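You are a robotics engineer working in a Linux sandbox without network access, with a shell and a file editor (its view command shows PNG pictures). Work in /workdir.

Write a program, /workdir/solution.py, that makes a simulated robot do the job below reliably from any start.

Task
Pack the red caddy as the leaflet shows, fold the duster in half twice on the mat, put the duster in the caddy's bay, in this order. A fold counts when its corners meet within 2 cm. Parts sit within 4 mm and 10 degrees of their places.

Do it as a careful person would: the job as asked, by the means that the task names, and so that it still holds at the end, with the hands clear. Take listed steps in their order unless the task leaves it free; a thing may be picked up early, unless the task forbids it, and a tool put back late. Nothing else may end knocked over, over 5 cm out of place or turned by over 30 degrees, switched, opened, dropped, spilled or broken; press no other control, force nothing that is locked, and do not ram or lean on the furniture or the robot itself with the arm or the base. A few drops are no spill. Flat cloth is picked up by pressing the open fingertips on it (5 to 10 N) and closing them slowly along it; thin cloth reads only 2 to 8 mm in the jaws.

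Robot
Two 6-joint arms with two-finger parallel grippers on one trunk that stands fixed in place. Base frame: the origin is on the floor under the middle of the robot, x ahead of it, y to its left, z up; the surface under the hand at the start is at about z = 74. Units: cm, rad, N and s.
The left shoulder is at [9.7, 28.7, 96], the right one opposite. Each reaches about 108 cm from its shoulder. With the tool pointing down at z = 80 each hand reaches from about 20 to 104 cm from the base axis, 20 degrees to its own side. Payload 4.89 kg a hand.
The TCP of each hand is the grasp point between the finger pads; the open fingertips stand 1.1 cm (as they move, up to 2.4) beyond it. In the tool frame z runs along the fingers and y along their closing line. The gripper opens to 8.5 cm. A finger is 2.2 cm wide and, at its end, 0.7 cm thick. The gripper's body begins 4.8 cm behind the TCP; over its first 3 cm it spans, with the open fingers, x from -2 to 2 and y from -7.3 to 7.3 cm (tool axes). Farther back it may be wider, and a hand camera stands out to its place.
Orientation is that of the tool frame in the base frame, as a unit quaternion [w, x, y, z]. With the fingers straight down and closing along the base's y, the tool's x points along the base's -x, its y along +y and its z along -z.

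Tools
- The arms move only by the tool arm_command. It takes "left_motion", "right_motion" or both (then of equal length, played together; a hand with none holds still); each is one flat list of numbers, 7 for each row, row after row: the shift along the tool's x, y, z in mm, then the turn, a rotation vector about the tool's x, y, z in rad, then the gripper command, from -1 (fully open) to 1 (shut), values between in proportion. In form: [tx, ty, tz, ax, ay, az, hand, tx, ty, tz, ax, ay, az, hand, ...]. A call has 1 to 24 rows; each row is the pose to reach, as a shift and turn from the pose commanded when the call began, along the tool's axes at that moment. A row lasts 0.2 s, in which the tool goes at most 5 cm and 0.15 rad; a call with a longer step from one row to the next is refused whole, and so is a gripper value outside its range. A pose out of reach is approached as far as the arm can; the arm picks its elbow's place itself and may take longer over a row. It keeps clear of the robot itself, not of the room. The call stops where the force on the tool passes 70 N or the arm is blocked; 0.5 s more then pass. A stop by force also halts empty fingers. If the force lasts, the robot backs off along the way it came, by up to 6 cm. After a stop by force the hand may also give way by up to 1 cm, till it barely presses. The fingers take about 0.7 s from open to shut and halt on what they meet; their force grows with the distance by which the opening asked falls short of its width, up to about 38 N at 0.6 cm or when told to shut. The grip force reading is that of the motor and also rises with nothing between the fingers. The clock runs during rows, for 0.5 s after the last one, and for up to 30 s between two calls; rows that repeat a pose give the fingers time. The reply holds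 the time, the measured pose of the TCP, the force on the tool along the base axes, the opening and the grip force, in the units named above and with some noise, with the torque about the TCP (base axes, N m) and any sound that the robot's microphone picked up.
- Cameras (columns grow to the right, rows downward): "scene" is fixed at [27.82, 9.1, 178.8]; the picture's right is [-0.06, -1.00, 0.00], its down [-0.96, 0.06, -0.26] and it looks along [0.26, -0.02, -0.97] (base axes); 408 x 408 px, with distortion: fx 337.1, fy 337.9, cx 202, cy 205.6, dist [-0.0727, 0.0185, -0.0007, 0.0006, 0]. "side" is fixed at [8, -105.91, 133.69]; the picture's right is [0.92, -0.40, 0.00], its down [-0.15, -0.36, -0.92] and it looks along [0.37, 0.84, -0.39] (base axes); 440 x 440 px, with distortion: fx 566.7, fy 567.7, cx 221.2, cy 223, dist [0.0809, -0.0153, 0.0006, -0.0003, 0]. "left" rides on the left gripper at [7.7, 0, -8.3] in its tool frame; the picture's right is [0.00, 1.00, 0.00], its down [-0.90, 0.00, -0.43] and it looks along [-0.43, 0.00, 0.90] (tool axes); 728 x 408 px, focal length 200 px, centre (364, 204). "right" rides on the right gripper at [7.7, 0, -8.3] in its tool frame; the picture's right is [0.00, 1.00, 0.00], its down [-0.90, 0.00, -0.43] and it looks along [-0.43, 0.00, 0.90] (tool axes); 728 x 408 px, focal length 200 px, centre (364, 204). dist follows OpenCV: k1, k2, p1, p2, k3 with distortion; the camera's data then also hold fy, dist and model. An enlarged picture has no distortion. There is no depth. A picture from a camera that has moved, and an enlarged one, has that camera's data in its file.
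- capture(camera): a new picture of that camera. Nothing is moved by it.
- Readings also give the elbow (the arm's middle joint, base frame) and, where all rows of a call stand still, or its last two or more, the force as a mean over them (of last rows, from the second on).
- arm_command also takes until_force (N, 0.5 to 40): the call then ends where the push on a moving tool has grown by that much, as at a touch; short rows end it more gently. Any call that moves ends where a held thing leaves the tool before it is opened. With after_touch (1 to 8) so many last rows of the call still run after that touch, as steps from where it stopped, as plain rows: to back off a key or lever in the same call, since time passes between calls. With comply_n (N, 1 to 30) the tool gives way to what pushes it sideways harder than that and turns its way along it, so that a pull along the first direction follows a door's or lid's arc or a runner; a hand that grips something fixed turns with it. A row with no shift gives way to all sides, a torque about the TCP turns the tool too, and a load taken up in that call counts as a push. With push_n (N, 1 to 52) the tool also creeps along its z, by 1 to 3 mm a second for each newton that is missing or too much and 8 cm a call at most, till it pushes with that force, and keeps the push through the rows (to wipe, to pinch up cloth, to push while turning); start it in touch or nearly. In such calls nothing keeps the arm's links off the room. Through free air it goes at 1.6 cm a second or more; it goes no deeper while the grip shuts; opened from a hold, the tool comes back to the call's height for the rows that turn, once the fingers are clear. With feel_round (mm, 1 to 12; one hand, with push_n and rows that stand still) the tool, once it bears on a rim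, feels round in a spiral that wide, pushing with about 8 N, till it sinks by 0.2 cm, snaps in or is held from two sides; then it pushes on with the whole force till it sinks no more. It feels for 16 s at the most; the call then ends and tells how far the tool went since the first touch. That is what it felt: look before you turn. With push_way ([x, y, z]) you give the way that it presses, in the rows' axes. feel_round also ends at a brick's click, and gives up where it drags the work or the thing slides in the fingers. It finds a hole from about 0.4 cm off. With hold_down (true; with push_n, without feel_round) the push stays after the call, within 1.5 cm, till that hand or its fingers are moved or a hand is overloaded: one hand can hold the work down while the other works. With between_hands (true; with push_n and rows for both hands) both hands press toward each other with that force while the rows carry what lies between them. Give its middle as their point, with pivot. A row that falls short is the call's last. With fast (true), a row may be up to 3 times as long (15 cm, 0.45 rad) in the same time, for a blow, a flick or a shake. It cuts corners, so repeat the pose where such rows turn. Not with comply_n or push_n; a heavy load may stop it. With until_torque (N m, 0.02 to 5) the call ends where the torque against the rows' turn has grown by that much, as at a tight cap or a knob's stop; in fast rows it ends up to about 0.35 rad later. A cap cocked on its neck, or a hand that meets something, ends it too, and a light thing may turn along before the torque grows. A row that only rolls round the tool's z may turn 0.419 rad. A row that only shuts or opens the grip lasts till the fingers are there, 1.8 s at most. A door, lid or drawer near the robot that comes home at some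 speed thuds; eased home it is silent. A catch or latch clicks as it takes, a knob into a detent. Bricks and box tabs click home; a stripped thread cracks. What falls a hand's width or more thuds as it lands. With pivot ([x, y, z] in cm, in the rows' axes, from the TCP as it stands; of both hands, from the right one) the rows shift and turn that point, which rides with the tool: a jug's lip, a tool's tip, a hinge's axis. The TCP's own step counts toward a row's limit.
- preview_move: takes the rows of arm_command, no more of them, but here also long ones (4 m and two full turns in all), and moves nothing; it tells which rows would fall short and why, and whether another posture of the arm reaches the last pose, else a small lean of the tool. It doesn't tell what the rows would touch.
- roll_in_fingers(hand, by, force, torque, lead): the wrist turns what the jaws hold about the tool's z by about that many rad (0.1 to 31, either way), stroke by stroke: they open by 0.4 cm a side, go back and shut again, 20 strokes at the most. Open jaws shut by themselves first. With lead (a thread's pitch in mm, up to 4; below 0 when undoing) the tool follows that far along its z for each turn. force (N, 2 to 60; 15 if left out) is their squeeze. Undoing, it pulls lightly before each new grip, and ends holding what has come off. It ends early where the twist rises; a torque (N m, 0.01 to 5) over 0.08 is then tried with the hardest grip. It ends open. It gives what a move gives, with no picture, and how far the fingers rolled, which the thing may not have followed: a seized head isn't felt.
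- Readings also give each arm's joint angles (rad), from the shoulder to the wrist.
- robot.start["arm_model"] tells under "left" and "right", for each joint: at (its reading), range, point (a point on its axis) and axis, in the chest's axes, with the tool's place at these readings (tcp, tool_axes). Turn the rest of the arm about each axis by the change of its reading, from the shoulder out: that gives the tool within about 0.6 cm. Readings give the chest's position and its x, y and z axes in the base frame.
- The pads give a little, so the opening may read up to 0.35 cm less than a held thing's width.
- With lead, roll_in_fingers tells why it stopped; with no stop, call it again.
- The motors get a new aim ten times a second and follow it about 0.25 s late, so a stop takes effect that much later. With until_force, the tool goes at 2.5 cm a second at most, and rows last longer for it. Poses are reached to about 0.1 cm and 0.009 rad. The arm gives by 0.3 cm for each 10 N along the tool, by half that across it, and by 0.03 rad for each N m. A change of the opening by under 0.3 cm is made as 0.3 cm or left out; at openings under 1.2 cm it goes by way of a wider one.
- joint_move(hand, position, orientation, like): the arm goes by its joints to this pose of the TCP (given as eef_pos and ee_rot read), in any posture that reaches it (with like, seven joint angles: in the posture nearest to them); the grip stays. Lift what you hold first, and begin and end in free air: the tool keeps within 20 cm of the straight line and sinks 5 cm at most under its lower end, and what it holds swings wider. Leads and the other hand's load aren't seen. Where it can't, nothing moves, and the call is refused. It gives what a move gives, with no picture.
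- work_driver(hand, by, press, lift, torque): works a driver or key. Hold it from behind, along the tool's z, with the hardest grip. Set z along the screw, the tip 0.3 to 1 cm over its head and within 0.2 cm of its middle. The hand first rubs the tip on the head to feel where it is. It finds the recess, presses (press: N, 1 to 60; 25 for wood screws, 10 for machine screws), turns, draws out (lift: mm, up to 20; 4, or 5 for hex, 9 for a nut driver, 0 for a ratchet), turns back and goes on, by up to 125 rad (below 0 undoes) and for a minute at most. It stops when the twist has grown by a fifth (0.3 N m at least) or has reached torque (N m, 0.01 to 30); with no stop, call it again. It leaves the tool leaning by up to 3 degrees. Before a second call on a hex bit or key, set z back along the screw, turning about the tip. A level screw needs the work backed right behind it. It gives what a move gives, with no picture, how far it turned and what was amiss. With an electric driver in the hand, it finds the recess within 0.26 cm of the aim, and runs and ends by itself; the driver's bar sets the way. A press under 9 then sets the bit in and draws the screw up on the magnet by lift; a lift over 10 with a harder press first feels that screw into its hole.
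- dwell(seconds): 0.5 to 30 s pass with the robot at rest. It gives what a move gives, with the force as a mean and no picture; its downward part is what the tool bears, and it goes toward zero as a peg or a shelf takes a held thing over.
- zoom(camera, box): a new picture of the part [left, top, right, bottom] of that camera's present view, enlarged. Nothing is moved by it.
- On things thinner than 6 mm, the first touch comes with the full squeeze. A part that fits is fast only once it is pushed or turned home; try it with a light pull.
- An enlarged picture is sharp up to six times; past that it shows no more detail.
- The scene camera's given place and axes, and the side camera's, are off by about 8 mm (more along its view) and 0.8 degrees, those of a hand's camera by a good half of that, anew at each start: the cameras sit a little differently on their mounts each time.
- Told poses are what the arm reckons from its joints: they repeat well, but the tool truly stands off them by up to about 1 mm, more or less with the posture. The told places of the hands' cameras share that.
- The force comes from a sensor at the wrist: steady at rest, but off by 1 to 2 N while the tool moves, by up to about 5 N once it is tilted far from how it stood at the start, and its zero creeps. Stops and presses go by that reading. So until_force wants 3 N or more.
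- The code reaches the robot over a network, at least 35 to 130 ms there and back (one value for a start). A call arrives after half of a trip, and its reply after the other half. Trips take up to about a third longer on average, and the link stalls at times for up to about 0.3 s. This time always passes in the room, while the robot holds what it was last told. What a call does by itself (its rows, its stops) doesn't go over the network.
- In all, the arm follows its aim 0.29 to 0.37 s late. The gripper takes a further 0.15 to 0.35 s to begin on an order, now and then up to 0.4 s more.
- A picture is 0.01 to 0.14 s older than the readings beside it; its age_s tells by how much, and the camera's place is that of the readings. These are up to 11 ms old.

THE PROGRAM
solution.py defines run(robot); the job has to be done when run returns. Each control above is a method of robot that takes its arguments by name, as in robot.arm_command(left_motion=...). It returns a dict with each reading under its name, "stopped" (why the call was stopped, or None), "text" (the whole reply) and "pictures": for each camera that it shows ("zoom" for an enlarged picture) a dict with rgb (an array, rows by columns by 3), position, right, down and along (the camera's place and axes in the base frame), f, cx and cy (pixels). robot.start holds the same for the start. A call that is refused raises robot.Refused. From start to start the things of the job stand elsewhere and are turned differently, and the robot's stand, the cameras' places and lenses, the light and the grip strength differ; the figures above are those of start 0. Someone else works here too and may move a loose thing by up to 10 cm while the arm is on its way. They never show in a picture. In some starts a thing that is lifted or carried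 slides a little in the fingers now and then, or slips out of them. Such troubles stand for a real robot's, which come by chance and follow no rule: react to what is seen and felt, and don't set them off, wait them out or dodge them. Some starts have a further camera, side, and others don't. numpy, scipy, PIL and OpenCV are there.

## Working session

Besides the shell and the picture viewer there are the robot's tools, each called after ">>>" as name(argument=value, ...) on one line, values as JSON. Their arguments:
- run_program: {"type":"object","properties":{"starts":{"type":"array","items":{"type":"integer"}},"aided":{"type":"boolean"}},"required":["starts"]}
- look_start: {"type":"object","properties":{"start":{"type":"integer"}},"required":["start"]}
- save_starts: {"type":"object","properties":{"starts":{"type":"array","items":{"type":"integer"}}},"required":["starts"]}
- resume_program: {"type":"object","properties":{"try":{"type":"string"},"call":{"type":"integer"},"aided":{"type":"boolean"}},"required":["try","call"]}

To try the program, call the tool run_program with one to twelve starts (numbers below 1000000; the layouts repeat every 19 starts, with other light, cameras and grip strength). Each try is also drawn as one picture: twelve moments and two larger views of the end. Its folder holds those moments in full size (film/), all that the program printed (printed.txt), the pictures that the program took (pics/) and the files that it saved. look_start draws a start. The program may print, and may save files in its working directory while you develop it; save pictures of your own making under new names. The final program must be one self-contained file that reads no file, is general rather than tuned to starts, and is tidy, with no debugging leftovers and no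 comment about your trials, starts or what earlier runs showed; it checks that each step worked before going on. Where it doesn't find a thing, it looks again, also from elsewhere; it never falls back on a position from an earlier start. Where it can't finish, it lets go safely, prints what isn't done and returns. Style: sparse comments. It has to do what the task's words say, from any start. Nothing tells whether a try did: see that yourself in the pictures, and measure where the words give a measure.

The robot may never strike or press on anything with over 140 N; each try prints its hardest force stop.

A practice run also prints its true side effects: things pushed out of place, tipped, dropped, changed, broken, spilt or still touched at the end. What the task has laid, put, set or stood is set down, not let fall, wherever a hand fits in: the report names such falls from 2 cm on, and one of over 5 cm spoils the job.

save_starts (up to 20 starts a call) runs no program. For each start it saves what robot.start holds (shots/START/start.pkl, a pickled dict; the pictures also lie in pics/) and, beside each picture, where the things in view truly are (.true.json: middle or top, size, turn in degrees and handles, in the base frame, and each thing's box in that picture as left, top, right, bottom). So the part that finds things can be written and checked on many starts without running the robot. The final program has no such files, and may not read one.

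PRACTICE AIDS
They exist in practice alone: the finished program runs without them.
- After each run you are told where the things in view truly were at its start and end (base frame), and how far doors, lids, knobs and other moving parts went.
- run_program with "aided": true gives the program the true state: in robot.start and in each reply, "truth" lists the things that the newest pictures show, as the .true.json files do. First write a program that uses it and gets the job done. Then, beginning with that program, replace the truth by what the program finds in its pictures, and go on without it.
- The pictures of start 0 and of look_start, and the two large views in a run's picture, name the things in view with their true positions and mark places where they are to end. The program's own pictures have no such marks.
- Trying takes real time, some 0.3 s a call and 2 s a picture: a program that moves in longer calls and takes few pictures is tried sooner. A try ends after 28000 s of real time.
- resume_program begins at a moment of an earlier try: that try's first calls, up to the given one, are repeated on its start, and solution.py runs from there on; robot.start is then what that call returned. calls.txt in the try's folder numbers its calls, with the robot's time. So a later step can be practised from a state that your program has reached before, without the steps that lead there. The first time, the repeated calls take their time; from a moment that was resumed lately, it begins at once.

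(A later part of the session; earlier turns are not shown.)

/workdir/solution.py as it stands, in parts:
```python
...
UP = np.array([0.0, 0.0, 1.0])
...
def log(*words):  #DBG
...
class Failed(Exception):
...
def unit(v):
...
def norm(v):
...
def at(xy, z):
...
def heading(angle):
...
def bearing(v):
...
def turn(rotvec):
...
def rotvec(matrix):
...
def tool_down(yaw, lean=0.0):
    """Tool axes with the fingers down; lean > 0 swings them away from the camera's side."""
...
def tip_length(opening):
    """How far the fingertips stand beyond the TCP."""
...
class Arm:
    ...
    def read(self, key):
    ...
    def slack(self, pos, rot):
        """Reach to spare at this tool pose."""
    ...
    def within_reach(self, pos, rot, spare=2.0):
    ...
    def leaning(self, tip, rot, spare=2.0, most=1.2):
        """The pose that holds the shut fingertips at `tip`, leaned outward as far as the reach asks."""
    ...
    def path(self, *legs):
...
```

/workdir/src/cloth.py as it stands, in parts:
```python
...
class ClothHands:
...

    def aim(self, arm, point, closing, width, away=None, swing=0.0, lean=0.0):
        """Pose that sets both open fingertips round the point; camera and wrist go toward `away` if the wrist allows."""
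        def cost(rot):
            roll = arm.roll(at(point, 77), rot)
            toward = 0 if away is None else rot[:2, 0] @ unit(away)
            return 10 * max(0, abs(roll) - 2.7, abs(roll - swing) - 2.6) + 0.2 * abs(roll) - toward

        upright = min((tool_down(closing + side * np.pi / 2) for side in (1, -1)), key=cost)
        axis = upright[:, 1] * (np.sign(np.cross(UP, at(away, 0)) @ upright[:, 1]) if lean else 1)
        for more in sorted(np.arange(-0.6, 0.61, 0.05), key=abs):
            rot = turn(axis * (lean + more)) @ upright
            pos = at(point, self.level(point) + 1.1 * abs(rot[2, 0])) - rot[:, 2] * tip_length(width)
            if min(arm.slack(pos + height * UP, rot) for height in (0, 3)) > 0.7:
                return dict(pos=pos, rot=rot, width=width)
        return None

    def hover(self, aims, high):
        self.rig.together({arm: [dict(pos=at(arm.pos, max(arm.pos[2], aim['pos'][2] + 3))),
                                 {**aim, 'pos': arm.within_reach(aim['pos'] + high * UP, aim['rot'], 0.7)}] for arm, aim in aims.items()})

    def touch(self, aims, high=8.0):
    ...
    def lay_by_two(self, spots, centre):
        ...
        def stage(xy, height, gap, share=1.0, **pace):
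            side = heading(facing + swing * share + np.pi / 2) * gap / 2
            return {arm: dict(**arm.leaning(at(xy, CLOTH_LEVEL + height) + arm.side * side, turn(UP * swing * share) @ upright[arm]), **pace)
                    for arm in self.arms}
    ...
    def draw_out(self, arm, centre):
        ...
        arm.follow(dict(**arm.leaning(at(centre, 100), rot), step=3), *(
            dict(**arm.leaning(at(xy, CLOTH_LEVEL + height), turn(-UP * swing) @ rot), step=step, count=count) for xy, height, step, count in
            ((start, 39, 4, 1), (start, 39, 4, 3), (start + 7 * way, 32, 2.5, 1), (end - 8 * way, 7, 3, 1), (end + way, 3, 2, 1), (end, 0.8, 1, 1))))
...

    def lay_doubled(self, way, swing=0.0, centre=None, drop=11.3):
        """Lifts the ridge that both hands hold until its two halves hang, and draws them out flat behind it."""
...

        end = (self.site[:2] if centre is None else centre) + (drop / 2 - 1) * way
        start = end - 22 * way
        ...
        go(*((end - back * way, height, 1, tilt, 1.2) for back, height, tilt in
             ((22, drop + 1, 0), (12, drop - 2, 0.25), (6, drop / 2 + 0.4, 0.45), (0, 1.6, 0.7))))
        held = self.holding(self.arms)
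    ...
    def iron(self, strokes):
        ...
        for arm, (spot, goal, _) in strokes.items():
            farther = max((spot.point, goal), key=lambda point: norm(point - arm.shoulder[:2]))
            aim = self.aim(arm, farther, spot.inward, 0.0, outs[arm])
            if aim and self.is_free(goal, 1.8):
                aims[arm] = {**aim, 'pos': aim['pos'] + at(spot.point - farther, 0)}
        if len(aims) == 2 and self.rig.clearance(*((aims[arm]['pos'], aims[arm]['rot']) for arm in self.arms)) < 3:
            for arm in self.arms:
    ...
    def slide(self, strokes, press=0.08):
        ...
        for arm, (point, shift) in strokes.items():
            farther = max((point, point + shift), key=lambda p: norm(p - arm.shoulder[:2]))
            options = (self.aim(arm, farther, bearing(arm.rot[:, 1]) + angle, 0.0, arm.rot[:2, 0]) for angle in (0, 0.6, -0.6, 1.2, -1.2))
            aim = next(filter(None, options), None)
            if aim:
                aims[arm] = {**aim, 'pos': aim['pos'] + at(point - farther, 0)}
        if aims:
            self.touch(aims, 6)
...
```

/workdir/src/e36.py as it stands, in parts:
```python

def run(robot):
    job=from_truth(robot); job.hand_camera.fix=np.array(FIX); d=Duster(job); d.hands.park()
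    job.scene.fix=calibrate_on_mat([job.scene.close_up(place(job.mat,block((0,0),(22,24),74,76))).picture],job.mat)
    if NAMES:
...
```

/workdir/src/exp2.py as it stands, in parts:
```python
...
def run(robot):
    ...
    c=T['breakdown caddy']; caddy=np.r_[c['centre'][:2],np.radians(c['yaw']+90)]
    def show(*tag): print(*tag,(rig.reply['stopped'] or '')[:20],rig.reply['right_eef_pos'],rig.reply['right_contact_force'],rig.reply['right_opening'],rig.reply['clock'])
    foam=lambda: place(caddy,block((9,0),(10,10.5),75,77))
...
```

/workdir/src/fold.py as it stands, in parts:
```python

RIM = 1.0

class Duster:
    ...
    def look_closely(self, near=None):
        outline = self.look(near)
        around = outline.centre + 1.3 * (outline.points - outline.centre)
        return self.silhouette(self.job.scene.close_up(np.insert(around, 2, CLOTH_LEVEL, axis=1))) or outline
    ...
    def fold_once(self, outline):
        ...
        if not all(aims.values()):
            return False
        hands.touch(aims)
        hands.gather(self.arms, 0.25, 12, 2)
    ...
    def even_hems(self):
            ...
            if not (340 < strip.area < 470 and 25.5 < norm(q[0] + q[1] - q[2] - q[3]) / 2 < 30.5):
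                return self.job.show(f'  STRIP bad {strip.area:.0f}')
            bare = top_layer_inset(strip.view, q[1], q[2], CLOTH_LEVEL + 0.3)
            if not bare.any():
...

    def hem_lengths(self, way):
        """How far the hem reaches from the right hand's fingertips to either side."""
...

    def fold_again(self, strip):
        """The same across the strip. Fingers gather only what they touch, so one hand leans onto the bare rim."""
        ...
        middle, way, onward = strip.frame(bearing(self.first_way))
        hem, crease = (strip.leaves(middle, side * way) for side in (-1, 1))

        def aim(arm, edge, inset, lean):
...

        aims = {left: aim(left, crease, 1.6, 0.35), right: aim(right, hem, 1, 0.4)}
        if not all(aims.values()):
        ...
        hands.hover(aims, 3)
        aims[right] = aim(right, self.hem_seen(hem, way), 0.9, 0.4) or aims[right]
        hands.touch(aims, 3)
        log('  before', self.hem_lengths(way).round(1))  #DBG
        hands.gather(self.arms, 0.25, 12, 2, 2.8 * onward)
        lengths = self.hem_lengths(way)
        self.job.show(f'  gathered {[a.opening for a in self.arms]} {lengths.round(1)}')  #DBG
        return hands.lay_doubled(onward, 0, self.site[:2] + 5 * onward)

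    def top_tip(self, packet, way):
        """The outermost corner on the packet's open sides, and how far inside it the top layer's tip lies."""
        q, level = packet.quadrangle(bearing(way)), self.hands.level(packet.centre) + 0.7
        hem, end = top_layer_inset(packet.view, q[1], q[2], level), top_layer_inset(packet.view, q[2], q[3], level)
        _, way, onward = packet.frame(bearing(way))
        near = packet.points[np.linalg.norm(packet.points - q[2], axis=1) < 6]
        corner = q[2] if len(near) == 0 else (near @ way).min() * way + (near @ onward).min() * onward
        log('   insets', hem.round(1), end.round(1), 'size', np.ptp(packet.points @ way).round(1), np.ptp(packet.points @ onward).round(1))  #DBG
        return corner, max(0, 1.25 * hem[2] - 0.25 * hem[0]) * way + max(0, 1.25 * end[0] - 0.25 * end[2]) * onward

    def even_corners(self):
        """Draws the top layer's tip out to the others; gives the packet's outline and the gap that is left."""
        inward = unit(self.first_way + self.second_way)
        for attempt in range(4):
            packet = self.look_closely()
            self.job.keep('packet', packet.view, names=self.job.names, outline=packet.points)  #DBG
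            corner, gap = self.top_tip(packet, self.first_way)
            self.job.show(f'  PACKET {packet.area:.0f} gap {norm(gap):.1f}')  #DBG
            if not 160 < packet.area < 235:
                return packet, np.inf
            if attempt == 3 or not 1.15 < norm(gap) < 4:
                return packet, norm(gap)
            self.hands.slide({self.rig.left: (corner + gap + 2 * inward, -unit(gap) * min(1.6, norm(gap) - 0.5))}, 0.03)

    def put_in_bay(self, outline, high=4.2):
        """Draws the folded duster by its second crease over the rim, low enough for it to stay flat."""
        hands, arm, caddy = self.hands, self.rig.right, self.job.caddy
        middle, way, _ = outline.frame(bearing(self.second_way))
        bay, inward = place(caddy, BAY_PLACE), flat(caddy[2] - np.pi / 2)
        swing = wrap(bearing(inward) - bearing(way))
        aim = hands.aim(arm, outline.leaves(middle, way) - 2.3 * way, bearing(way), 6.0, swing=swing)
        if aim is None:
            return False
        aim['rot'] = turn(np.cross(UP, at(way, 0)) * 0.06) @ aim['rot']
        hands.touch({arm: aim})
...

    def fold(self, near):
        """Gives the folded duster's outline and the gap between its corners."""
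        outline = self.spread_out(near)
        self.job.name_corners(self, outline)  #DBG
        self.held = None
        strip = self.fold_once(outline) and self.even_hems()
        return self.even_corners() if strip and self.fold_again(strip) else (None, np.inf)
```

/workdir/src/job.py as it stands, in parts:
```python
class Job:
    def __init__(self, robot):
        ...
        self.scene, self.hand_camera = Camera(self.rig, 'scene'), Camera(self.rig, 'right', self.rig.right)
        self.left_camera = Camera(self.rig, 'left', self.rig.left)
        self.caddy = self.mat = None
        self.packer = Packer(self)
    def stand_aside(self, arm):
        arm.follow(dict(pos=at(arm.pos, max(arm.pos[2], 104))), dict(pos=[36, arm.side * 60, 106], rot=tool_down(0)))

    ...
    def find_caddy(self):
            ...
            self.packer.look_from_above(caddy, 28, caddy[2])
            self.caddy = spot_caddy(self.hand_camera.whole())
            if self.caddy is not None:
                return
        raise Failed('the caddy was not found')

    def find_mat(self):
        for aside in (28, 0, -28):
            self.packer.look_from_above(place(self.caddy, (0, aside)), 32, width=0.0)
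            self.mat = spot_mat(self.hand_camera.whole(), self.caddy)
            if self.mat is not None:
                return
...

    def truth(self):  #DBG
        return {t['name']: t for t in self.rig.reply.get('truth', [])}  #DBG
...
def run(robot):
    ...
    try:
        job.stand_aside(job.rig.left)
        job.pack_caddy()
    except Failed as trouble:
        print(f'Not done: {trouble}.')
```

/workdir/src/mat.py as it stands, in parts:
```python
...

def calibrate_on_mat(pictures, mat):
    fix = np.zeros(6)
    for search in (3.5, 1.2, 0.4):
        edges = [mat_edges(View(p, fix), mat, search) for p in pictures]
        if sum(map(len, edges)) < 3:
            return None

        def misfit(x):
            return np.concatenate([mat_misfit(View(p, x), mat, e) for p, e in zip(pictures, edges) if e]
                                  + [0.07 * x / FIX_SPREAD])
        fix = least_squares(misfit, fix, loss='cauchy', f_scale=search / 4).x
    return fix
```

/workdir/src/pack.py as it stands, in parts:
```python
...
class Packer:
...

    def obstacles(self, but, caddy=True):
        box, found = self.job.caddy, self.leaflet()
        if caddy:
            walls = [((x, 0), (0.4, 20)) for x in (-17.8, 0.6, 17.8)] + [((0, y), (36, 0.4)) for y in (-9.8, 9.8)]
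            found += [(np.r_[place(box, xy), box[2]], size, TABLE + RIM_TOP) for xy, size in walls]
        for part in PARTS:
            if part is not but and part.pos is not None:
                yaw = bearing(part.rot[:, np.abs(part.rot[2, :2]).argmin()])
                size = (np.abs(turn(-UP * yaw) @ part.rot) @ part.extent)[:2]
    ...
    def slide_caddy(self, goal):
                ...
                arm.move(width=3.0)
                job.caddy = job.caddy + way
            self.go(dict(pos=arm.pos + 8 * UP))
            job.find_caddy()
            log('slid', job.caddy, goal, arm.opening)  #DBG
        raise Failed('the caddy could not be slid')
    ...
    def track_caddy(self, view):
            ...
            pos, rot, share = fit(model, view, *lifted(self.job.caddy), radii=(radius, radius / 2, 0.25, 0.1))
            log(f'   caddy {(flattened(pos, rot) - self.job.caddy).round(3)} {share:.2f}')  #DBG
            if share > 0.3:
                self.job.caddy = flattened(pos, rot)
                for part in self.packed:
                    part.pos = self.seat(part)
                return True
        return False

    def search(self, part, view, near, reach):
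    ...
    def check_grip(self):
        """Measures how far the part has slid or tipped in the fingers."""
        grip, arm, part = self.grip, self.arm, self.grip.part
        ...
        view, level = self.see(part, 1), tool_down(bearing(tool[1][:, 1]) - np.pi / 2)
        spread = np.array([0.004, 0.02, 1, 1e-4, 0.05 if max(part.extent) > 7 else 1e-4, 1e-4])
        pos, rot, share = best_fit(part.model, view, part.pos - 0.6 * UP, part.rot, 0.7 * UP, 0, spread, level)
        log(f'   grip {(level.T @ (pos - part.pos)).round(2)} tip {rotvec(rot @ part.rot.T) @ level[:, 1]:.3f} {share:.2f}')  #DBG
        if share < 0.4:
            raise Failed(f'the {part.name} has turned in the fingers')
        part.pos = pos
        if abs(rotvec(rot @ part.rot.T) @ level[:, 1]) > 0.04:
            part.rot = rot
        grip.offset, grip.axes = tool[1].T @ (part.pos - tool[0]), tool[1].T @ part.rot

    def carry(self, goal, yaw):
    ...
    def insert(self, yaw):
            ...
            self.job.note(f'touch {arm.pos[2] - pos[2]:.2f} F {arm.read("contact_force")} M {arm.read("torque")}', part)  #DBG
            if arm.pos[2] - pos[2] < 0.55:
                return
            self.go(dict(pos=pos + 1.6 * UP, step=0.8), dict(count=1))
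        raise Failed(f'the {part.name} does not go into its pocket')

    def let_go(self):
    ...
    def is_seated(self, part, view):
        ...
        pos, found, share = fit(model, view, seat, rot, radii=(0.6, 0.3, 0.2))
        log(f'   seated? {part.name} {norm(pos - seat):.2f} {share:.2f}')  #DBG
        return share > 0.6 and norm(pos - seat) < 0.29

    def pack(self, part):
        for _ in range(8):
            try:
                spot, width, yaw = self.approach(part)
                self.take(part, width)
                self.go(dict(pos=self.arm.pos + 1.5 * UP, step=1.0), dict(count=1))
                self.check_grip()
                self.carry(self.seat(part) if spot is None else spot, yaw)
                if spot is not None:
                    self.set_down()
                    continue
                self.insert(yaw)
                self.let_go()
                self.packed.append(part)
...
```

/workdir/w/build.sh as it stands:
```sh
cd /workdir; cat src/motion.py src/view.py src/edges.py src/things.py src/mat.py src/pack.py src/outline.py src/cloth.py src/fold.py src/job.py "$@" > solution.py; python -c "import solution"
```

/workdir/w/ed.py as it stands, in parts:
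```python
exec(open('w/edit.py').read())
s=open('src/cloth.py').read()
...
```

```bash
cd /workdir && cp -r src w/src_v4 && python3 - <<'E'
exec(open('w/edit.py').read())
edit('pack.py',
('''        """Measures how far the part has slid or tipped in the fingers."""''','''        """Measures how far the part has slid in the fingers."""'''),
('''        spread = np.array([0.004, 0.02, 1, 1e-4, 0.05 if max(part.extent) > 7 else 1e-4, 1e-4])
''','''        spread = np.array([0.004, 0.02, 1, 1e-4, 1e-4, 1e-4])
'''),
('''        pos, rot, share = best_fit(part.model, view, part.pos - 0.6 * UP''','''        pos, _, share = best_fit(part.model, view, part.pos - 0.6 * UP'''),
(''' tip {rotvec(rot @ part.rot.T) @ level[:, 1]:.3f} {share:.2f}')''',''' {share:.2f}')'''),
('''        if share < 0.4:
            raise Failed(f'the {part.name} has turned in the fingers')
        part.pos = pos
        if abs(rotvec(rot @ part.rot.T) @ level[:, 1]) > 0.04:
            part.rot = rot
        grip.offset, grip.axes = tool[1].T @ (part.pos - tool[0]), tool[1].T @ part.rot
''','''        if share > 0.4:
            part.pos, grip.offset = pos, tool[1].T @ (pos - tool[0])
'''),
('''            if arm.pos[2] - pos[2] < 0.55:
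                return
''','''            if arm.pos[2] - pos[2] < 0.55:
                return True
'''),
('''        raise Failed(f'the {part.name} does not go into its pocket')
''','''        return False
'''),
('''                self.take(part, width)
''','''                self.take(part, width)
                origin = part.pos, bearing(part.rot[:, 0])
'''),
('''                if spot is not None:
                    self.set_down()
                    continue
                self.insert(yaw)
''','''                if spot is not None or not self.insert(yaw):
                    if spot is None:
                        self.carry(*origin)
                    self.set_down()
                    continue
'''),
('''        log(f'   seated? {part.name} {norm(pos - seat):.2f} {share:.2f}')  #DBG
''','''        log(f'   seated? {part.name} {norm(pos - seat):.2f} {share:.2f}')  #DBG
        if 'spanner' in part.name:  #DBG
            a = fit(model, view, pos, found, ASKEW, radii=(0.6, 0.3, 0.2))  #DBG
            log('   askew', (a[0] - seat).round(2), round(tilt(a[1]), 3), round(a[2], 2))  #DBG
'''),
)
edit('cloth.py',
('''    def aim(self, arm, point, closing, width, away=None, swing=0.0, lean=0.0):
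        """Pose that sets both open fingertips round the point; camera and wrist go toward `away` if the wrist allows."""
        def cost(rot):
            roll = arm.roll(at(point, 77), rot)
            toward = 0 if away is None else rot[:2, 0] @ unit(away)
            return 10 * max(0, abs(roll) - 2.7, abs(roll - swing) - 2.6) + 0.2 * abs(roll) - toward

        upright = min((tool_down(closing + side * np.pi / 2) for side in (1, -1)), key=cost)
        axis = upright[:, 1] * (np.sign(np.cross(UP, at(away, 0)) @ upright[:, 1]) if lean else 1)
        for more in sorted(np.arange(-0.6, 0.61, 0.05), key=abs):
            rot = turn(axis * (lean + more)) @ upright
            pos = at(point, self.level(point) + 1.1 * abs(rot[2, 0])) - rot[:, 2] * tip_length(width)
            if min(arm.slack(pos + height * UP, rot) for height in (0, 3)) > 0.7:
                return dict(pos=pos, rot=rot, width=width)
        return None

    def hover(self, aims, high):
        self.rig.together({arm: [dict(pos=at(arm.pos, max(arm.pos[2], aim['pos'][2] + 3))),
                                 {**aim, 'pos': arm.within_reach(aim['pos'] + high * UP, aim['rot'], 0.7)}] for arm, aim in aims.items()})
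''','''    def room(self, poses, obstacles=None):
        """How far the hand stays from the packed parts and the leaflet."""
        points = np.array([pos + hand_points(round(width)) @ rot.T for pos, rot, width in poses])
        return room_left(points, obstacles or self.job.packer.obstacles(None, caddy=False))

    def carrying(self, arm, tip, rot):
        """The pose that holds the fingertips at `tip`, leaned for reach and away from the tall parts in the caddy."""
        for lean in np.arange(0, 0.41, 0.1):
            pose = arm.leaning(tip, turn(-heading(self.site[2]) * lean) @ rot)
            if self.room([(pose['pos'], pose['rot'], 3)], self.job.packer.parts_around()) > 2.5:
                break
        return pose

    def aim(self, arm, point, closing, width, away=None, swing=0.0, lean=0.0, strokes=()):
        """Pose that sets both fingertips round the point, with reach and room for the strokes; the camera goes toward `away` if it can."""
        def strain(rot):
            roll = arm.roll(at(point, 77), rot)
            return max(0, abs(roll) - 2.7, abs(roll - swing) - 2.6)

        def cost(rot):
            return 10 * strain(rot) + 0.2 * abs(arm.roll(at(point, 77), rot)) - (0 if away is None else rot[:2, 0] @ unit(away))

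        first, second = sorted((tool_down(closing + side * np.pi / 2) for side in (1, -1)), key=cost)
        for upright, more in product((first,) if strain(second) else (first, second), sorted(np.arange(-0.6, 0.61, 0.05), key=abs)):
            axis = upright[:, 1] * (np.sign(np.cross(UP, at(away, 0)) @ upright[:, 1]) if lean else 1)
            rot = turn(axis * (lean + more)) @ upright
            pos = at(point, self.level(point) + 1.1 * abs(rot[2, 0])) - rot[:, 2] * tip_length(width)
            places = [pos + at(shift, 0) for shift in ((0, 0), *strokes)]
            if (min(arm.slack(p + height * UP, rot) for p in places for height in (0, 3)) > 0.7
                    and self.room([(p, rot, width) for p in places]) > 0.9):
                return dict(pos=pos, rot=rot, width=width)
        return None

    def hover(self, aims, high):
        def legs(arm, aim, least):
            goal = arm.within_reach(aim['pos'] + high * UP, aim['rot'], 0.7)
            return [dict(pos=arm.within_reach(at(arm.pos, max(arm.pos[2], aim['pos'][2] + 3, least)), arm.rot, 0.3)),
                    {**aim, 'pos': arm.within_reach(at(goal, max(goal[2], least)), aim['rot'], 0.7)}, dict(pos=goal)]

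        if min(self.room(arm.path(*legs(arm, aim, 0)), self.job.packer.parts_around()) for arm, aim in aims.items()) > 1.5:
            self.rig.together({arm: legs(arm, aim, 0)[:2] for arm, aim in aims.items()})
        else:
            self.rig.together({arm: legs(arm, aim, TABLE + 17) for arm, aim in aims.items()})
'''),
('''dict(**arm.leaning(at(xy, CLOTH_LEVEL + height) + arm.side * side, turn(UP * swing * share) @ upright[arm]), **pace)''',
 '''dict(**self.carrying(arm, at(xy, CLOTH_LEVEL + height) + arm.side * side, turn(UP * swing * share) @ upright[arm]), **pace)'''),
('''dict(**arm.leaning(at(xy, CLOTH_LEVEL + height), turn(-UP * swing) @ rot), step=step, count=count)''',
 '''dict(**self.carrying(arm, at(xy, CLOTH_LEVEL + height), turn(-UP * swing) @ rot), step=step, count=count)'''),
('''            farther = max((spot.point, goal), key=lambda point: norm(point - arm.shoulder[:2]))
            aim = self.aim(arm, farther, spot.inward, 0.0, outs[arm])
            if aim and self.is_free(goal, 1.8):
                aims[arm] = {**aim, 'pos': aim['pos'] + at(spot.point - farther, 0)}
''','''            aim = self.aim(arm, spot.point, spot.inward, 0.0, outs[arm], strokes=[goal - spot.point, 1.5 * outs[arm]])
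            if aim and self.is_free(goal, 1.8):
                aims[arm] = aim
'''),
('''            farther = max((point, point + shift), key=lambda p: norm(p - arm.shoulder[:2]))
            options = (self.aim(arm, farther, bearing(arm.rot[:, 1]) + angle, 0.0, arm.rot[:2, 0]) for angle in (0, 0.6, -0.6, 1.2, -1.2))
            aim = next(filter(None, options), None)
            if aim:
                aims[arm] = {**aim, 'pos': aim['pos'] + at(point - farther, 0)}
''','''            options = (self.aim(arm, point, bearing(arm.rot[:, 1]) + angle, 0.0, arm.rot[:2, 0], strokes=[shift])
                       for angle in (0, 0.6, -0.6, 1.2, -1.2))
            aim = next(filter(None, options), None)
            if aim:
                aims[arm] = aim
'''),
('''    def lay_doubled(self, way, swing=0.0, centre=None, drop=11.3):''','''    def lay_doubled(self, way, swing, centre, drop=11.3, last=(1.6, 0.7)):'''),
('''        end = (self.site[:2] if centre is None else centre) + (drop / 2 - 1) * way''','''        end = centre + (drop / 2 - 1) * way'''),
('''(6, drop / 2 + 0.4, 0.45), (0, 1.6, 0.7))))''','''(6, drop / 2 + 0.4, 0.64 * last[1]), (0, *last))))'''),
)
edit('pack.py',
('''    def obstacles(self, but, caddy=True):
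        box, found = self.job.caddy, self.leaflet()
        if caddy:
            walls = [((x, 0), (0.4, 20)) for x in (-17.8, 0.6, 17.8)] + [((0, y), (36, 0.4)) for y in (-9.8, 9.8)]
            found += [(np.r_[place(box, xy), box[2]], size, TABLE + RIM_TOP) for xy, size in walls]
        for part in PARTS:''','''    def obstacles(self, but, caddy=True):
        box = self.job.caddy
        walls = [((x, 0), (0.4, 20)) for x in (-17.8, 0.6, 17.8)] + [((0, y), (36, 0.4)) for y in (-9.8, 9.8)]
        return self.leaflet() + self.parts_around(but) + [(np.r_[place(box, xy), box[2]], size, TABLE + RIM_TOP) for xy, size in walls if caddy]

    def parts_around(self, but=None):
        found = []
        for part in PARTS:'''),
('''                job.caddy = job.caddy + way
            self.go(dict(pos=arm.pos + 8 * UP))
            job.find_caddy()
''','''                job.caddy = job.caddy + way
            self.go(dict(pos=arm.pos + 8 * UP))
            job.find_caddy()
'''),
('''                self.job.caddy = flattened(pos, rot)
                for part in self.packed:
                    part.pos = self.seat(part)
                return True
        return False
''','''                self.caddy_is_at(flattened(pos, rot))
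                return True
        return False

    def caddy_is_at(self, pose):
        self.job.caddy = pose
        for part in self.packed:
            part.pos = self.seat(part)
'''),
)
s=open('src/fold.py').read()
i=s.index('    def hem_lengths'); j=s.index('    def fold_again')
s=s[:i]+s[j:]
i=s.index('    def top_tip'); j=s.index('    def put_in_bay')
s=s[:i]+'''    def top_tip(self, packet, way):
        """The outermost corner on the packet's open sides, and how far inside it the top layer's tip lies."""
        q, level = packet.quadrangle(bearing(way)), self.hands.level(packet.centre) + 0.7
        hem, end = top_layer_inset(packet.view, q[1], q[2], level), top_layer_inset(packet.view, q[2], q[3], level)
        _, way, onward = packet.frame(bearing(way))
        near = packet.points[np.linalg.norm(packet.points - q[2], axis=1) < 6]
        corner = q[2] if len(near) == 0 else (near @ way).min() * way + (near @ onward).min() * onward
        log('   insets', hem.round(1), end.round(1), 'size', np.ptp(packet.points @ way).round(1), np.ptp(packet.points @ onward).round(1))  #DBG
        return corner, max(0, 1.25 * hem[2] - 0.25 * hem[0]) * way + max(0, 1.25 * end[0] - 0.25 * end[2]) * onward

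    def corner_gap(self, packet, way):
        """How far apart the four corners lie, judged by the top tip and by the packet's excess size."""
        self.job.keep('packet', packet.view, names=self.job.names, outline=packet.points, way=way)  #DBG
        if not 165 < packet.area < 240:
            return np.inf
        excess = np.sqrt(np.prod(cv2.minAreaRect(packet.points.astype(np.float32))[1])) - DUSTER_SIDE / 2
        gap = norm(self.top_tip(packet, way)[1])
        self.job.show(f'  PACKET {packet.area:.0f} gap {gap:.1f} excess {excess:.2f}')  #DBG
        return max(gap, 2.4 * excess)

    def even_corners(self):
        """Draws the top layer's tip out toward the others where it falls short."""
        for attempt in range(3):
            packet = self.look_closely()
            if attempt == 2 or not 1.5 < self.corner_gap(packet, self.first_way) < 3.5:
                break
            corner, gap = self.top_tip(packet, self.first_way)
            if norm(gap) < 1.5:
                break
            inward = unit(self.first_way + self.second_way)
            self.hands.slide({self.rig.left: (corner + gap + 2 * inward, -unit(gap) * min(1.6, norm(gap) - 0.8))}, 0.03)
        return packet

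'''+s[j:]
i=s.index('    def fold(self, near)')
s=s[:i]+'''    def fold(self, near):
        """Gives the outline of the duster folded twice, or None."""
        outline = self.spread_out(near)
        self.job.name_corners(self, outline)  #DBG
        self.held = None
        strip = self.fold_once(outline) and self.even_hems()
        return self.even_corners() if strip and self.fold_again(strip) else None

    def seen_in_bay(self):
        """The duster's outline if it lies within the bay."""
        job = self.job
        job.stand_aside(self.rig.right)
        job.follow_caddy()
        packet = self.silhouette(job.scene.close_up(place(job.caddy, block(BAY_PLACE, (12, 12), TABLE, TABLE + RIM_TOP))))
        log('  in bay', packet and outside(local(job.caddy, packet.points) - BAY_PLACE, BAY_SIZE).max())  #DBG
        return packet if packet and outside(local(job.caddy, packet.points) - BAY_PLACE, BAY_SIZE).max() < 1 else None

    def fold_and_stow(self):
        """Begins afresh with the spreading whenever a fold or the stowing has come out badly."""
        near = place(self.job.mat, (10, 30))
        for allowed in (1.65, 1.7, 1.75, 1.8, 1.9, 1.9, np.inf):
            packet, near = self.fold(near), None
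            if not packet or self.corner_gap(packet, self.first_way) > allowed:
                continue
            self.job.follow_caddy()
            if not (self.put_in_bay(packet) or self.put_in_bay(self.look_closely())):
                continue
            packet, near = self.seen_in_bay(), place(self.job.caddy, BAY_PLACE)
            if self.job.frame: self.job.frame = (near, flat(self.job.caddy[2] + np.pi / 2), flat(self.job.caddy[2]), self.job.names)  #DBG
            if packet and self.corner_gap(packet, -flat(self.job.caddy[2])) < min(2.0, allowed + 0.3):
                return
        raise Failed('the duster does not lie neatly folded in the bay')
'''
open('src/fold.py','w').write(s)
edit('fold.py',
("RIM = 1.0","RIM = 0.9"),
('''                return self.job.show(f'  STRIP bad {strip.area:.0f}')
''','''                self.job.show(f'  STRIP bad {strip.area:.0f}')  #DBG
                return None
'''),
('''        hem, crease = (strip.leaves(middle, side * way) for side in (-1, 1))
''','''        hem, crease = (strip.leaves(middle - 0.3 * onward, side * way) for side in (-1, 1))
'''),
("self.hem_seen(hem, way), 0.9, 0.4)","self.hem_seen(hem, way), 0.85, 0.4)"),
("aim(right, hem, 1, 0.4)}","aim(right, hem, 0.85, 0.4)}"),
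('''        log('  before', self.hem_lengths(way).round(1))  #DBG
''',''),
('''        lengths = self.hem_lengths(way)
        self.job.show(f'  gathered {[a.opening for a in self.arms]} {lengths.round(1)}')  #DBG
        return hands.lay_doubled(onward, 0, self.site[:2] + 5 * onward)
''','''        self.job.keep('ends', self.job.hand_camera.whole())  #DBG
        last = ((1.6, 0.7), (2.0, 0.95))[int(self.rig.reply['clock'] * 10) % 2]  #DBG
        self.job.show(f'  gathered {[a.opening for a in self.arms]} last {last}')  #DBG
        return hands.lay_doubled(onward, 0, self.site[:2] + 5 * onward, last=last)
'''),
('''            outline = self.look(near)
            self.job.show(f'round''','''            if self.rig.reply['clock'] > self.job.until: raise Failed('time')  #DBG
            outline = self.look(near)
            self.job.keep('round', outline.view, outline=outline.points)  #DBG
            self.job.show(f'round'''),
)
edit('job.py',
('''        self.left_camera = Camera(self.rig, 'left', self.rig.left)
''',''),
('''        arm.follow(dict(pos=at(arm.pos, max(arm.pos[2], 104))), dict(pos=[36, arm.side * 60, 106], rot=tool_down(0)))''',
 '''        high = arm.within_reach(at(arm.pos, max(arm.pos[2], 104)), arm.rot)
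        arm.follow(dict(pos=at(arm.pos + 0.3 * (high - arm.pos), max(arm.pos[2], 92))), dict(pos=high),
                   dict(pos=[36, arm.side * 60, 106], rot=tool_down(0)))'''),
('''            self.caddy = spot_caddy(self.hand_camera.whole())
            if self.caddy is not None:
                return
        raise Failed('the caddy was not found')
''','''            caddy = spot_caddy(self.hand_camera.whole())
            if caddy is not None:
                return self.packer.caddy_is_at(caddy)
        raise Failed('the caddy was not found')

    def follow_caddy(self):
        if not self.packer.track_caddy(self.scene.close_up(self.packer.foam(3))):
            self.find_caddy()
            self.stand_aside(self.rig.right)
'''),
('''    def truth(self):  #DBG''','''    def stow_duster(self):
        duster = Duster(self)
        duster.hands.park()
        fix = calibrate_on_mat([self.scene.close_up(place(self.mat, block((0, 0), (22, 24), TABLE, TABLE + 2))).picture], self.mat)
        if fix is None:
            raise Failed('the mat is hidden from the scene camera')
        self.scene.fix = fix
        log('PACKED', self.rig.reply['clock'], 'FIX', self.hand_camera.fix.round(3).tolist(), fix.round(3))  #DBG
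        duster.fold_and_stow()

    def withdraw(self):
        """Sets down whatever a hand still holds and takes both hands away."""
        if self.packer.grip:
            self.packer.set_down()
        for arm in (self.rig.left, self.rig.right):
            if arm.width == 0 and arm.opening > EMPTY:
                arm.move(at(arm.pos, TABLE + 6), step=1, until_force=4)
                arm.move(width=3.0)
            self.stand_aside(arm)

    def truth(self):  #DBG'''),
('''    try:
        job.stand_aside(job.rig.left)
        job.pack_caddy()
    except Failed as trouble:
        print(f'Not done: {trouble}.')
''','''    steps = [('packing the caddy', job.pack_caddy), ('folding the duster and putting it in the bay', job.stow_duster)]
    try:
        job.stand_aside(job.rig.left)
        while steps:
            steps[0][1]()
            del steps[0]
    except (Failed, robot.Refused) as trouble:
        print(f'Not done: {"; ".join(name for name, _ in steps)} ({trouble}).')
    job.withdraw()
'''),
)
s=open('src/dbg.py').read()
s+='Job.frame=None; Job.until=1e9\n'
open('src/dbg.py','w').write(s)
E
echo 'Job.until=950' > w/p.py; sh w/build.sh src/dbg.py w/p.py; python -m pyflakes solution.py 2>&1 | head
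```

```text
python3.13: No module named pyflakes
```

```bash
cd /workdir && grep -v guess runs/110_start38/log.txt | grep -B4 -A6 "tip -0.045" | cut -c1-150; python3 - <<'E'
exec(open('w/edit.py').read())
edit('job.py',
('''    def stow_duster(self):
        duster = Duster(self)
        duster.hands.park()
        fix = calibrate_on_mat([self.scene.close_up(place(self.mat, block((0, 0), (22, 24), TABLE, TABLE + 2))).picture], self.mat)
        if fix is None:
            raise Failed('the mat is hidden from the scene camera')
        self.scene.fix = fix
        log('PACKED', self.rig.reply['clock'], 'FIX', self.hand_camera.fix.round(3).tolist(), fix.round(3))  #DBG
        duster.fold_and_stow()
''','''    def true_scene_camera(self):
        """Makes the scene camera agree with the hand's camera on where the mat lies."""
        for _ in range(3):
            self.stand_aside(self.rig.right)
            fix = calibrate_on_mat(self.scene.close_up(place(self.mat, block((0, 0), (22, 24), TABLE, TABLE + 2))).picture, self.mat)
            log('PACKED', self.rig.reply['clock'], 'FIX', self.hand_camera.fix.round(3).tolist(), fix)  #DBG
            if fix is not None and norm(fix / FIX_SPREAD) < 10:
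                self.scene.fix = fix
                return
            self.find_mat()
        raise Failed('the scene camera does not show the mat')

    def stow_duster(self):
        self.true_scene_camera()
        Duster(self).fold_and_stow()
'''))
edit('mat.py',
('''def calibrate_on_mat(pictures, mat):
    fix = np.zeros(6)
    for search in (3.5, 1.2, 0.4):
        edges = [mat_edges(View(p, fix), mat, search) for p in pictures]
        if sum(map(len, edges)) < 3:
            return None

        def misfit(x):
            return np.concatenate([mat_misfit(View(p, x), mat, e) for p, e in zip(pictures, edges) if e]
                                  + [0.07 * x / FIX_SPREAD])
        fix = least_squares(misfit, fix, loss='cauchy', f_scale=search / 4).x
''','''def calibrate_on_mat(picture, mat):
    fix = np.zeros(6)
    for search in (3.5, 1.2, 0.4):
        edges = mat_edges(View(picture, fix), mat, search)
        if len(edges) < 3:
            return None
        fix = least_squares(lambda x: np.r_[mat_misfit(View(picture, x), mat, edges), 0.07 * x / FIX_SPREAD], fix,
                            loss='cauchy', f_scale=search / 4).x
'''))
s=open('src/e36.py').read().replace("calibrate_on_mat([job.scene.close_up(place(job.mat,block((0,0),(22,24),74,76))).picture],job.mat)","calibrate_on_mat(job.scene.close_up(place(job.mat,block((0,0),(22,24),74,76))).picture,job.mat)")
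open('src/e36.py','w').write(s)
E
sh w/build.sh src/dbg.py w/p.py
cat > w/lint.py <<'E'
import ast,sys,builtins,re
src=open(sys.argv[1]).read(); t=ast.parse(src)
defs=set(dir(builtins)); used=[]
for n in ast.walk(t):
    if isinstance(n,(ast.FunctionDef,ast.ClassDef)): defs.add(n.name)
    if isinstance(n,ast.arg): defs.add(n.arg)
    if isinstance(n,ast.alias): defs.add((n.asname or n.name).split('.')[0])
    if isinstance(n,ast.ExceptHandler) and n.name: defs.add(n.name)
    if isinstance(n,ast.Name): (defs.add if not isinstance(n.ctx,ast.Load) else used.append)(n.id)
print('undefined',set(used)-defs)
names=[n.name for n in ast.walk(t) if isinstance(n,(ast.FunctionDef,ast.ClassDef))]+[x.id for n in t.body if isinstance(n,ast.Assign) for x in ast.walk(n) if isinstance(x,ast.Name) and isinstance(x.ctx,ast.Store)]+[(n.asname or n.name) for n in ast.walk(t) if isinstance(n,ast.alias)]
print('unused',[n for n in names if len(re.findall(r'\b'+n+r'\b',src))<2])
E
python3 w/lint.py solution.py; python3 - <<'E'
import sys; sys.path.insert(0,'/workdir')
exec(open('/workdir/w/ds.py').read())
import solution as S
for r in load('110_*',['flat'])[:12]:
    v=r['view']; p=v.picture; ax=np.array([p['right'],p['down'],p['along']]).T
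    fix=np.r_[S.rotvec(ax.T@v.axes),ax.T@(v.origin-p['position'])]
    print(r['id'],fix.round(3),round(S.norm(fix/S.FIX_SPREAD),1))
E
```

```text
chain lu hover t 83.5 w 6.45 lean 0.00 [66.05 -3.37 79.4 ] [-0.05 -0.13 -0.  ] -90.0 0
chain lu down 0.97 t 89.2 w 6.45 lean 0.00 [66.03 -3.4  79.4 ] [-0.03 -0.1   0.  ] -90.0 0
   grip [ 0.    0.04 -0.04] tip -0.000 0.67
   route 0 0
   grip [-0.    0.14 -0.05] tip -0.045 0.25
chain lu TROUBLE the chain lube can has turned in the fingers t 95.6 w 3.2 lean 0.00 [ 71.05 -17.63  82.6 ] [-1.05  0.83 -3.4 ] -81.0 13
chain lu hover t 103.6 w 6.29 lean 0.00 [ 70.02 -15.59  81.25] [-0.02 -0.01 -2.35] -81.0 0
chain lu hover t 106.3 w 6.29 lean 0.00 [ 70.   -15.85  81.29] [ 0.    0.25 -2.39] -81.0 0
chain lu down 0.66 t 112.2 w 6.29 lean 0.00 [ 69.99 -15.31  79.73] [ 0.01 -0.29 -0.83] -81.0 0
chain lu hover t 117.8 w 6.29 lean 0.00 [ 70.12 -15.42  78.52] [-0.12 -0.18  0.38] -81.0 0
chain lu down 0.85 t 124.1 w 6.29 lean 0.00 [ 70.05 -15.46  78.85] [-0.05 -0.14  0.05] -81.0 0
undefined set()
unused ['strip_setup', 'stack_setup']
110_start38:0 [ 0.009  0.011  0.008 -0.67   0.581 -1.048] 2.6
110_start38:9 [ 0.009  0.011  0.008 -0.67   0.581 -1.048] 2.6
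110_start39:0 [ 0.01   0.005  0.008  0.11  -1.196  1.016] 2.9
110_start40:0 [ 0.004  0.003 -0.001 -0.387  0.919  0.107] 2.1
110_start41:0 [ 0.014 -0.001 -0.005  0.043  0.206 -0.596] 1.7
110_start42:0 [-0.007 -0.017  0.002  0.525 -0.313  0.341] 2.2
110_start43:0 [-0.002  0.007  0.015  0.473  0.109  0.731] 2.0
110_start44:0 [-0.003 -0.009  0.     0.274  0.3   -1.704] 2.1
110_start46:0 [ 0.005 -0.005 -0.001  0.118  0.523 -0.772] 1.5
110_start47:0 [ 0.013 -0.009 -0.02   0.207  0.047  0.562] 2.6
110_start48:0 [-0.009  0.016 -0.004 -0.538  0.953  0.337] 2.9
110_start48:4 [-0.009  0.016 -0.004 -0.538  0.953  0.337] 2.9
```

```bash
cd /workdir && python3 - <<'E'
exec(open('w/edit.py').read())
edit('pack.py',('''        if share > 0.4:
            part.pos, grip.offset = pos, tool[1].T @ (pos - tool[0])
''','''        if share < 0.3:
            raise Failed(f'the {part.name} has turned in the fingers')
        part.pos, grip.offset = pos, tool[1].T @ (pos - tool[0])
'''))
edit('job.py',('norm(fix / FIX_SPREAD) < 10','norm(fix / FIX_SPREAD) < 7'))
E
sh w/build.sh src/dbg.py w/p.py; python3 w/lint.py solution.py
cat > w/fake.py <<'E'
# kinematic dry run of the cloth code on a recorded picture, to catch slips of the pen
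import sys,pickle; sys.path.insert(0,'/workdir')
exec(open('/workdir/w/ds.py').read())
import solution as S, numpy as np, os
os.chdir('/tmp')
st=pickle.load(open('/workdir/shots/10/start.pkl','rb'))
class Robot:
    class Refused(Exception): pass
    def __init__(s): s.start=st; s.r=dict(st); s.n=0; s.view=None
    def arm_command(s,**k):
        s.r=dict(s.r); s.r['stopped']=None
        for h in ('left','right'):
            m=k.get(h+'_motion')
            if m is None: continue
            m=np.reshape(m,(-1,7)); assert len(m)<=24
            d=np.diff(np.vstack([np.zeros(7),m]),axis=0); lim=3 if k.get('fast') else 1
            assert np.linalg.norm(d[:,:3],axis=1).max()<=50*lim,d
            w,x,y,z=s.r[h+'_ee_rot']; R=S.Rotation.from_quat([x,y,z,w]).as_matrix()
            s.r[h+'_eef_pos']=np.array(s.r[h+'_eef_pos'])+R@m[-1,:3]/10
            x,y,z,w=S.Rotation.from_matrix(R@S.turn(m[-1,3:6])).as_quat(); s.r[h+'_ee_rot']=[w,x,y,z]
            s.r[h+'_opening']=max(0.3,(1-m[-1,6])*4.25)
        s.r['clock']+=0.2*len(m)+0.6
        return s.r
    def capture(s,camera): return dict(pictures={camera:st['pictures'][camera]})
    def zoom(s,camera,box): return dict(pictures={'zoom':s.view.picture})
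rb=Robot(); job=S.Job(rb)
fl=load('110_start48',['flat'])[0]; sp=load('112_start48',['strip'])[-1]; pk=load('112_start48',['packet'])[-1]
job.mat,job.caddy=fl['mat'],fl['caddy']
for p in S.PARTS: p.pos=job.packer.seat(p); p.rot=S.turn(S.UP*job.caddy[2])
job.packer.packed=list(S.PARTS)
job.stand_aside(job.rig.left); job.stand_aside(job.rig.right)
d=S.Duster(job); rb.view=fl['view']; o=d.look()
def T(tag,f):
    import time; t=time.time(); c=rb.r['clock']; r=f(); print(tag,r if not isinstance(r,S.Outline) else 'outline',f"sim {rb.r['clock']-c:.0f} cpu {time.time()-t:.1f}"); d.hands.park()
T('iron',lambda:d.iron(o,False)); T('edge',lambda:d.open_further(o,'edge')); T('tip',lambda:d.open_further(o,'tip')); T('flank',lambda:d.open_further(o,'flank'))
T('fold1',lambda:d.fold_once(o)); rb.view=sp['view']; T('hems',d.even_hems); s=d.look_closely(); T('fold2',lambda:d.fold_again(s))
rb.view=pk['view']; T('corners',d.even_corners); p=d.look_closely(); T('gap',lambda:d.corner_gap(p,d.first_way)); T('bay',lambda:d.put_in_bay(p))
job.packer.track_caddy=lambda v:True
T('seen',d.seen_in_bay); T('withdraw',job.withdraw)
E
python3 w/fake.py
```

```text
undefined set()
unused ['strip_setup', 'stack_setup']Traceback (most recent call last):
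  File "/workdir/w/fake.py", line 31, in <module>
    job.stand_aside(job.rig.left); job.stand_aside(job.rig.right)
    ~~~~~~~~~~~~~~~^^^^^^^^^^^^^^
  File "/workdir/solution.py", line 1826, in stand_aside
    arm.follow(dict(pos=at(arm.pos + 0.3 * (high - arm.pos), max(arm.pos[2], 92))), dict(pos=high),
    ~~~~~~~~~~^^^^^^^^^^^^^^^^^^^^^^^^^^^^^^^^^^^^^^^^^^^^^^^^^^^^^^^^^^^^^^^^^^^^^^^^^^^^^^^^^^^^^
               dict(pos=[36, arm.side * 60, 106], rot=tool_down(0)))
               ^^^^^^^^^^^^^^^^^^^^^^^^^^^^^^^^^^^^^^^^^^^^^^^^^^^^^
  File "/workdir/solution.py", line 174, in follow
    return self.play(self.path(*legs), **options)
           ~~~~~~~~~^^^^^^^^^^^^^^^^^^^^^^^^^^^^^
  File "/workdir/solution.py", line 165, in play
    return self.rig.play({self: poses}, **options)
           ~~~~~~~~~~~~~^^^^^^^^^^^^^^^^^^^^^^^^^^
  File "/workdir/solution.py", line 211, in play
    self.reply = self.robot.arm_command(**motions, **options)
                 ~~~~~~~~~~~~~~~~~~~~~~^^^^^^^^^^^^^^^^^^^^^^
  File "/workdir/w/fake.py", line 22, in arm_command
    s.r['clock']+=0.2*len(m)+0.6
                      ~~~^^^
TypeError: object of type 'NoneType' has no len()
```

```bash
cd /workdir && sed -i "s/s.r\['clock'\]+=0.2\*len(m)+0.6/s.r['clock']+=0.2*len(k.get('left_motion') or k.get('right_motion'))\/7+0.6/" w/fake.py && python3 w/fake.py; tail -5 /tmp/log.txt; wc -l solution.py
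```

```text
1988 solution.pyTraceback (most recent call last):
  File "/workdir/w/fake.py", line 35, in <module>
    T('iron',lambda:d.iron(o,False)); T('edge',lambda:d.open_further(o,'edge')); T('tip',lambda:d.open_further(o,'tip')); T('flank',lambda:d.open_further(o,'flank'))
    ~^^^^^^^^^^^^^^^^^^^^^^^^^^^^^^^
  File "/workdir/w/fake.py", line 34, in T
    import time; t=time.time(); c=rb.r['clock']; r=f(); print(tag,r if not isinstance(r,S.Outline) else 'outline',f"sim {rb.r['clock']-c:.0f} cpu {time.time()-t:.1f}"); d.hands.park()
                                                   ~^^
  File "/workdir/w/fake.py", line 35, in <lambda>
    T('iron',lambda:d.iron(o,False)); T('edge',lambda:d.open_further(o,'edge')); T('tip',lambda:d.open_further(o,'tip')); T('flank',lambda:d.open_further(o,'flank'))
                    ~~~~~~^^^^^^^^^
  File "/workdir/solution.py", line 1565, in iron
    stroke(pair, lambda k: (1.3, 1.3 + missing[k], 0.0))
    ~~~~~~^^^^^^^^^^^^^^^^^^^^^^^^^^^^^^^^^^^^^^^^^^^^^^
  File "/workdir/solution.py", line 1555, in stroke
    self.hands.iron({arm: (Spot(tips[k] - inset * outs[k], bearing(-outs[k])), tips[k] + (run - inset) * outs[k], press)
    ~~~~~~~~~~~~~~~^^^^^^^^^^^^^^^^^^^^^^^^^^^^^^^^^^^^^^^^^^^^^^^^^^^^^^^^^^^^^^^^^^^^^^^^^^^^^^^^^^^^^^^^^^^^^^^^^^^^^
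                     for arm, k in zip(self.arms, (pair, pair + 2)) for inset, run, press in [plan(k)]})
                     ^^^^^^^^^^^^^^^^^^^^^^^^^^^^^^^^^^^^^^^^^^^^^^^^^^^^^^^^^^^^^^^^^^^^^^^^^^^^^^^^^^^
  File "/workdir/solution.py", line 1479, in iron
    self.hover({arm: {**aim, 'pos': above[arm]} for arm, aim in aims.items()}, 5)
    ~~~~~~~~~~^^^^^^^^^^^^^^^^^^^^^^^^^^^^^^^^^^^^^^^^^^^^^^^^^^^^^^^^^^^^^^^^^^^
  File "/workdir/solution.py", line 1309, in hover
    if min(self.room(arm.path(*legs(arm, aim, 0)), self.job.packer.parts_around()) for arm, aim in aims.items()) > 1.5:
       ~~~^^^^^^^^^^^^^^^^^^^^^^^^^^^^^^^^^^^^^^^^^^^^^^^^^^^^^^^^^^^^^^^^^^^^^^^^^^^^^^^^^^^^^^^^^^^^^^^^^^^^^^
  File "/workdir/solution.py", line 1309, in <genexpr>
    if min(self.room(arm.path(*legs(arm, aim, 0)), self.job.packer.parts_around()) for arm, aim in aims.items()) > 1.5:
           ~~~~~~~~~^^^^^^^^^^^^^^^^^^^^^^^^^^^^^^^^^^^^^^^^^^^^^^^^^^^^^^^^^^^^^^
  File "/workdir/solution.py", line 1272, in room
    points = np.array([pos + hand_points(round(width)) @ rot.T for pos, rot, width in poses])
ValueError: setting an array element with a sequence. The requested array has an inhomogeneous shape after 1 dimensions. The detected shape was (22,) + inhomogeneous part.
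tail: cannot open '/tmp/log.txt' for reading: No such file or directory
```

```bash
cd /workdir && python3 - <<'E'
exec(open('w/edit.py').read())
edit('cloth.py',("points = np.array([pos + hand_points(round(width))","points = np.vstack([pos + hand_points(round(width))"))
E
sh w/build.sh src/dbg.py w/p.py; python3 w/fake.py; tail -5 /tmp/log.txt
```

```text
iron None sim 22 cpu 0.1
edge [72.17319644  2.46280714] sim 38 cpu 0.2
tip [ 54.70423267 -10.57886855] sim 24 cpu 0.0
flank [ 54.70423267 -10.57886855] sim 21 cpu 0.0
fold1 True sim 27 cpu 0.1
hems outline sim 1 cpu 0.1
fold2 True sim 30 cpu 0.1
corners outline sim 1 cpu 0.1
gap 1.3929007634874409 sim 0 cpu 0.1
bay True sim 21 cpu 0.0
seen None sim 3 cpu 0.0
withdraw None sim 5 cpu 0.0
  PACKET 199 gap 0.6 excess 0.58 t 200.79999999999995 None None None
   insets [0.6 0.5 0.6] [0. 0. 0.] size 14.4 14.7
  PACKET 199 gap 0.6 excess 0.58 t 203.19999999999993 None None None
   carry 0.3
  in bay 31.096407947532455
```

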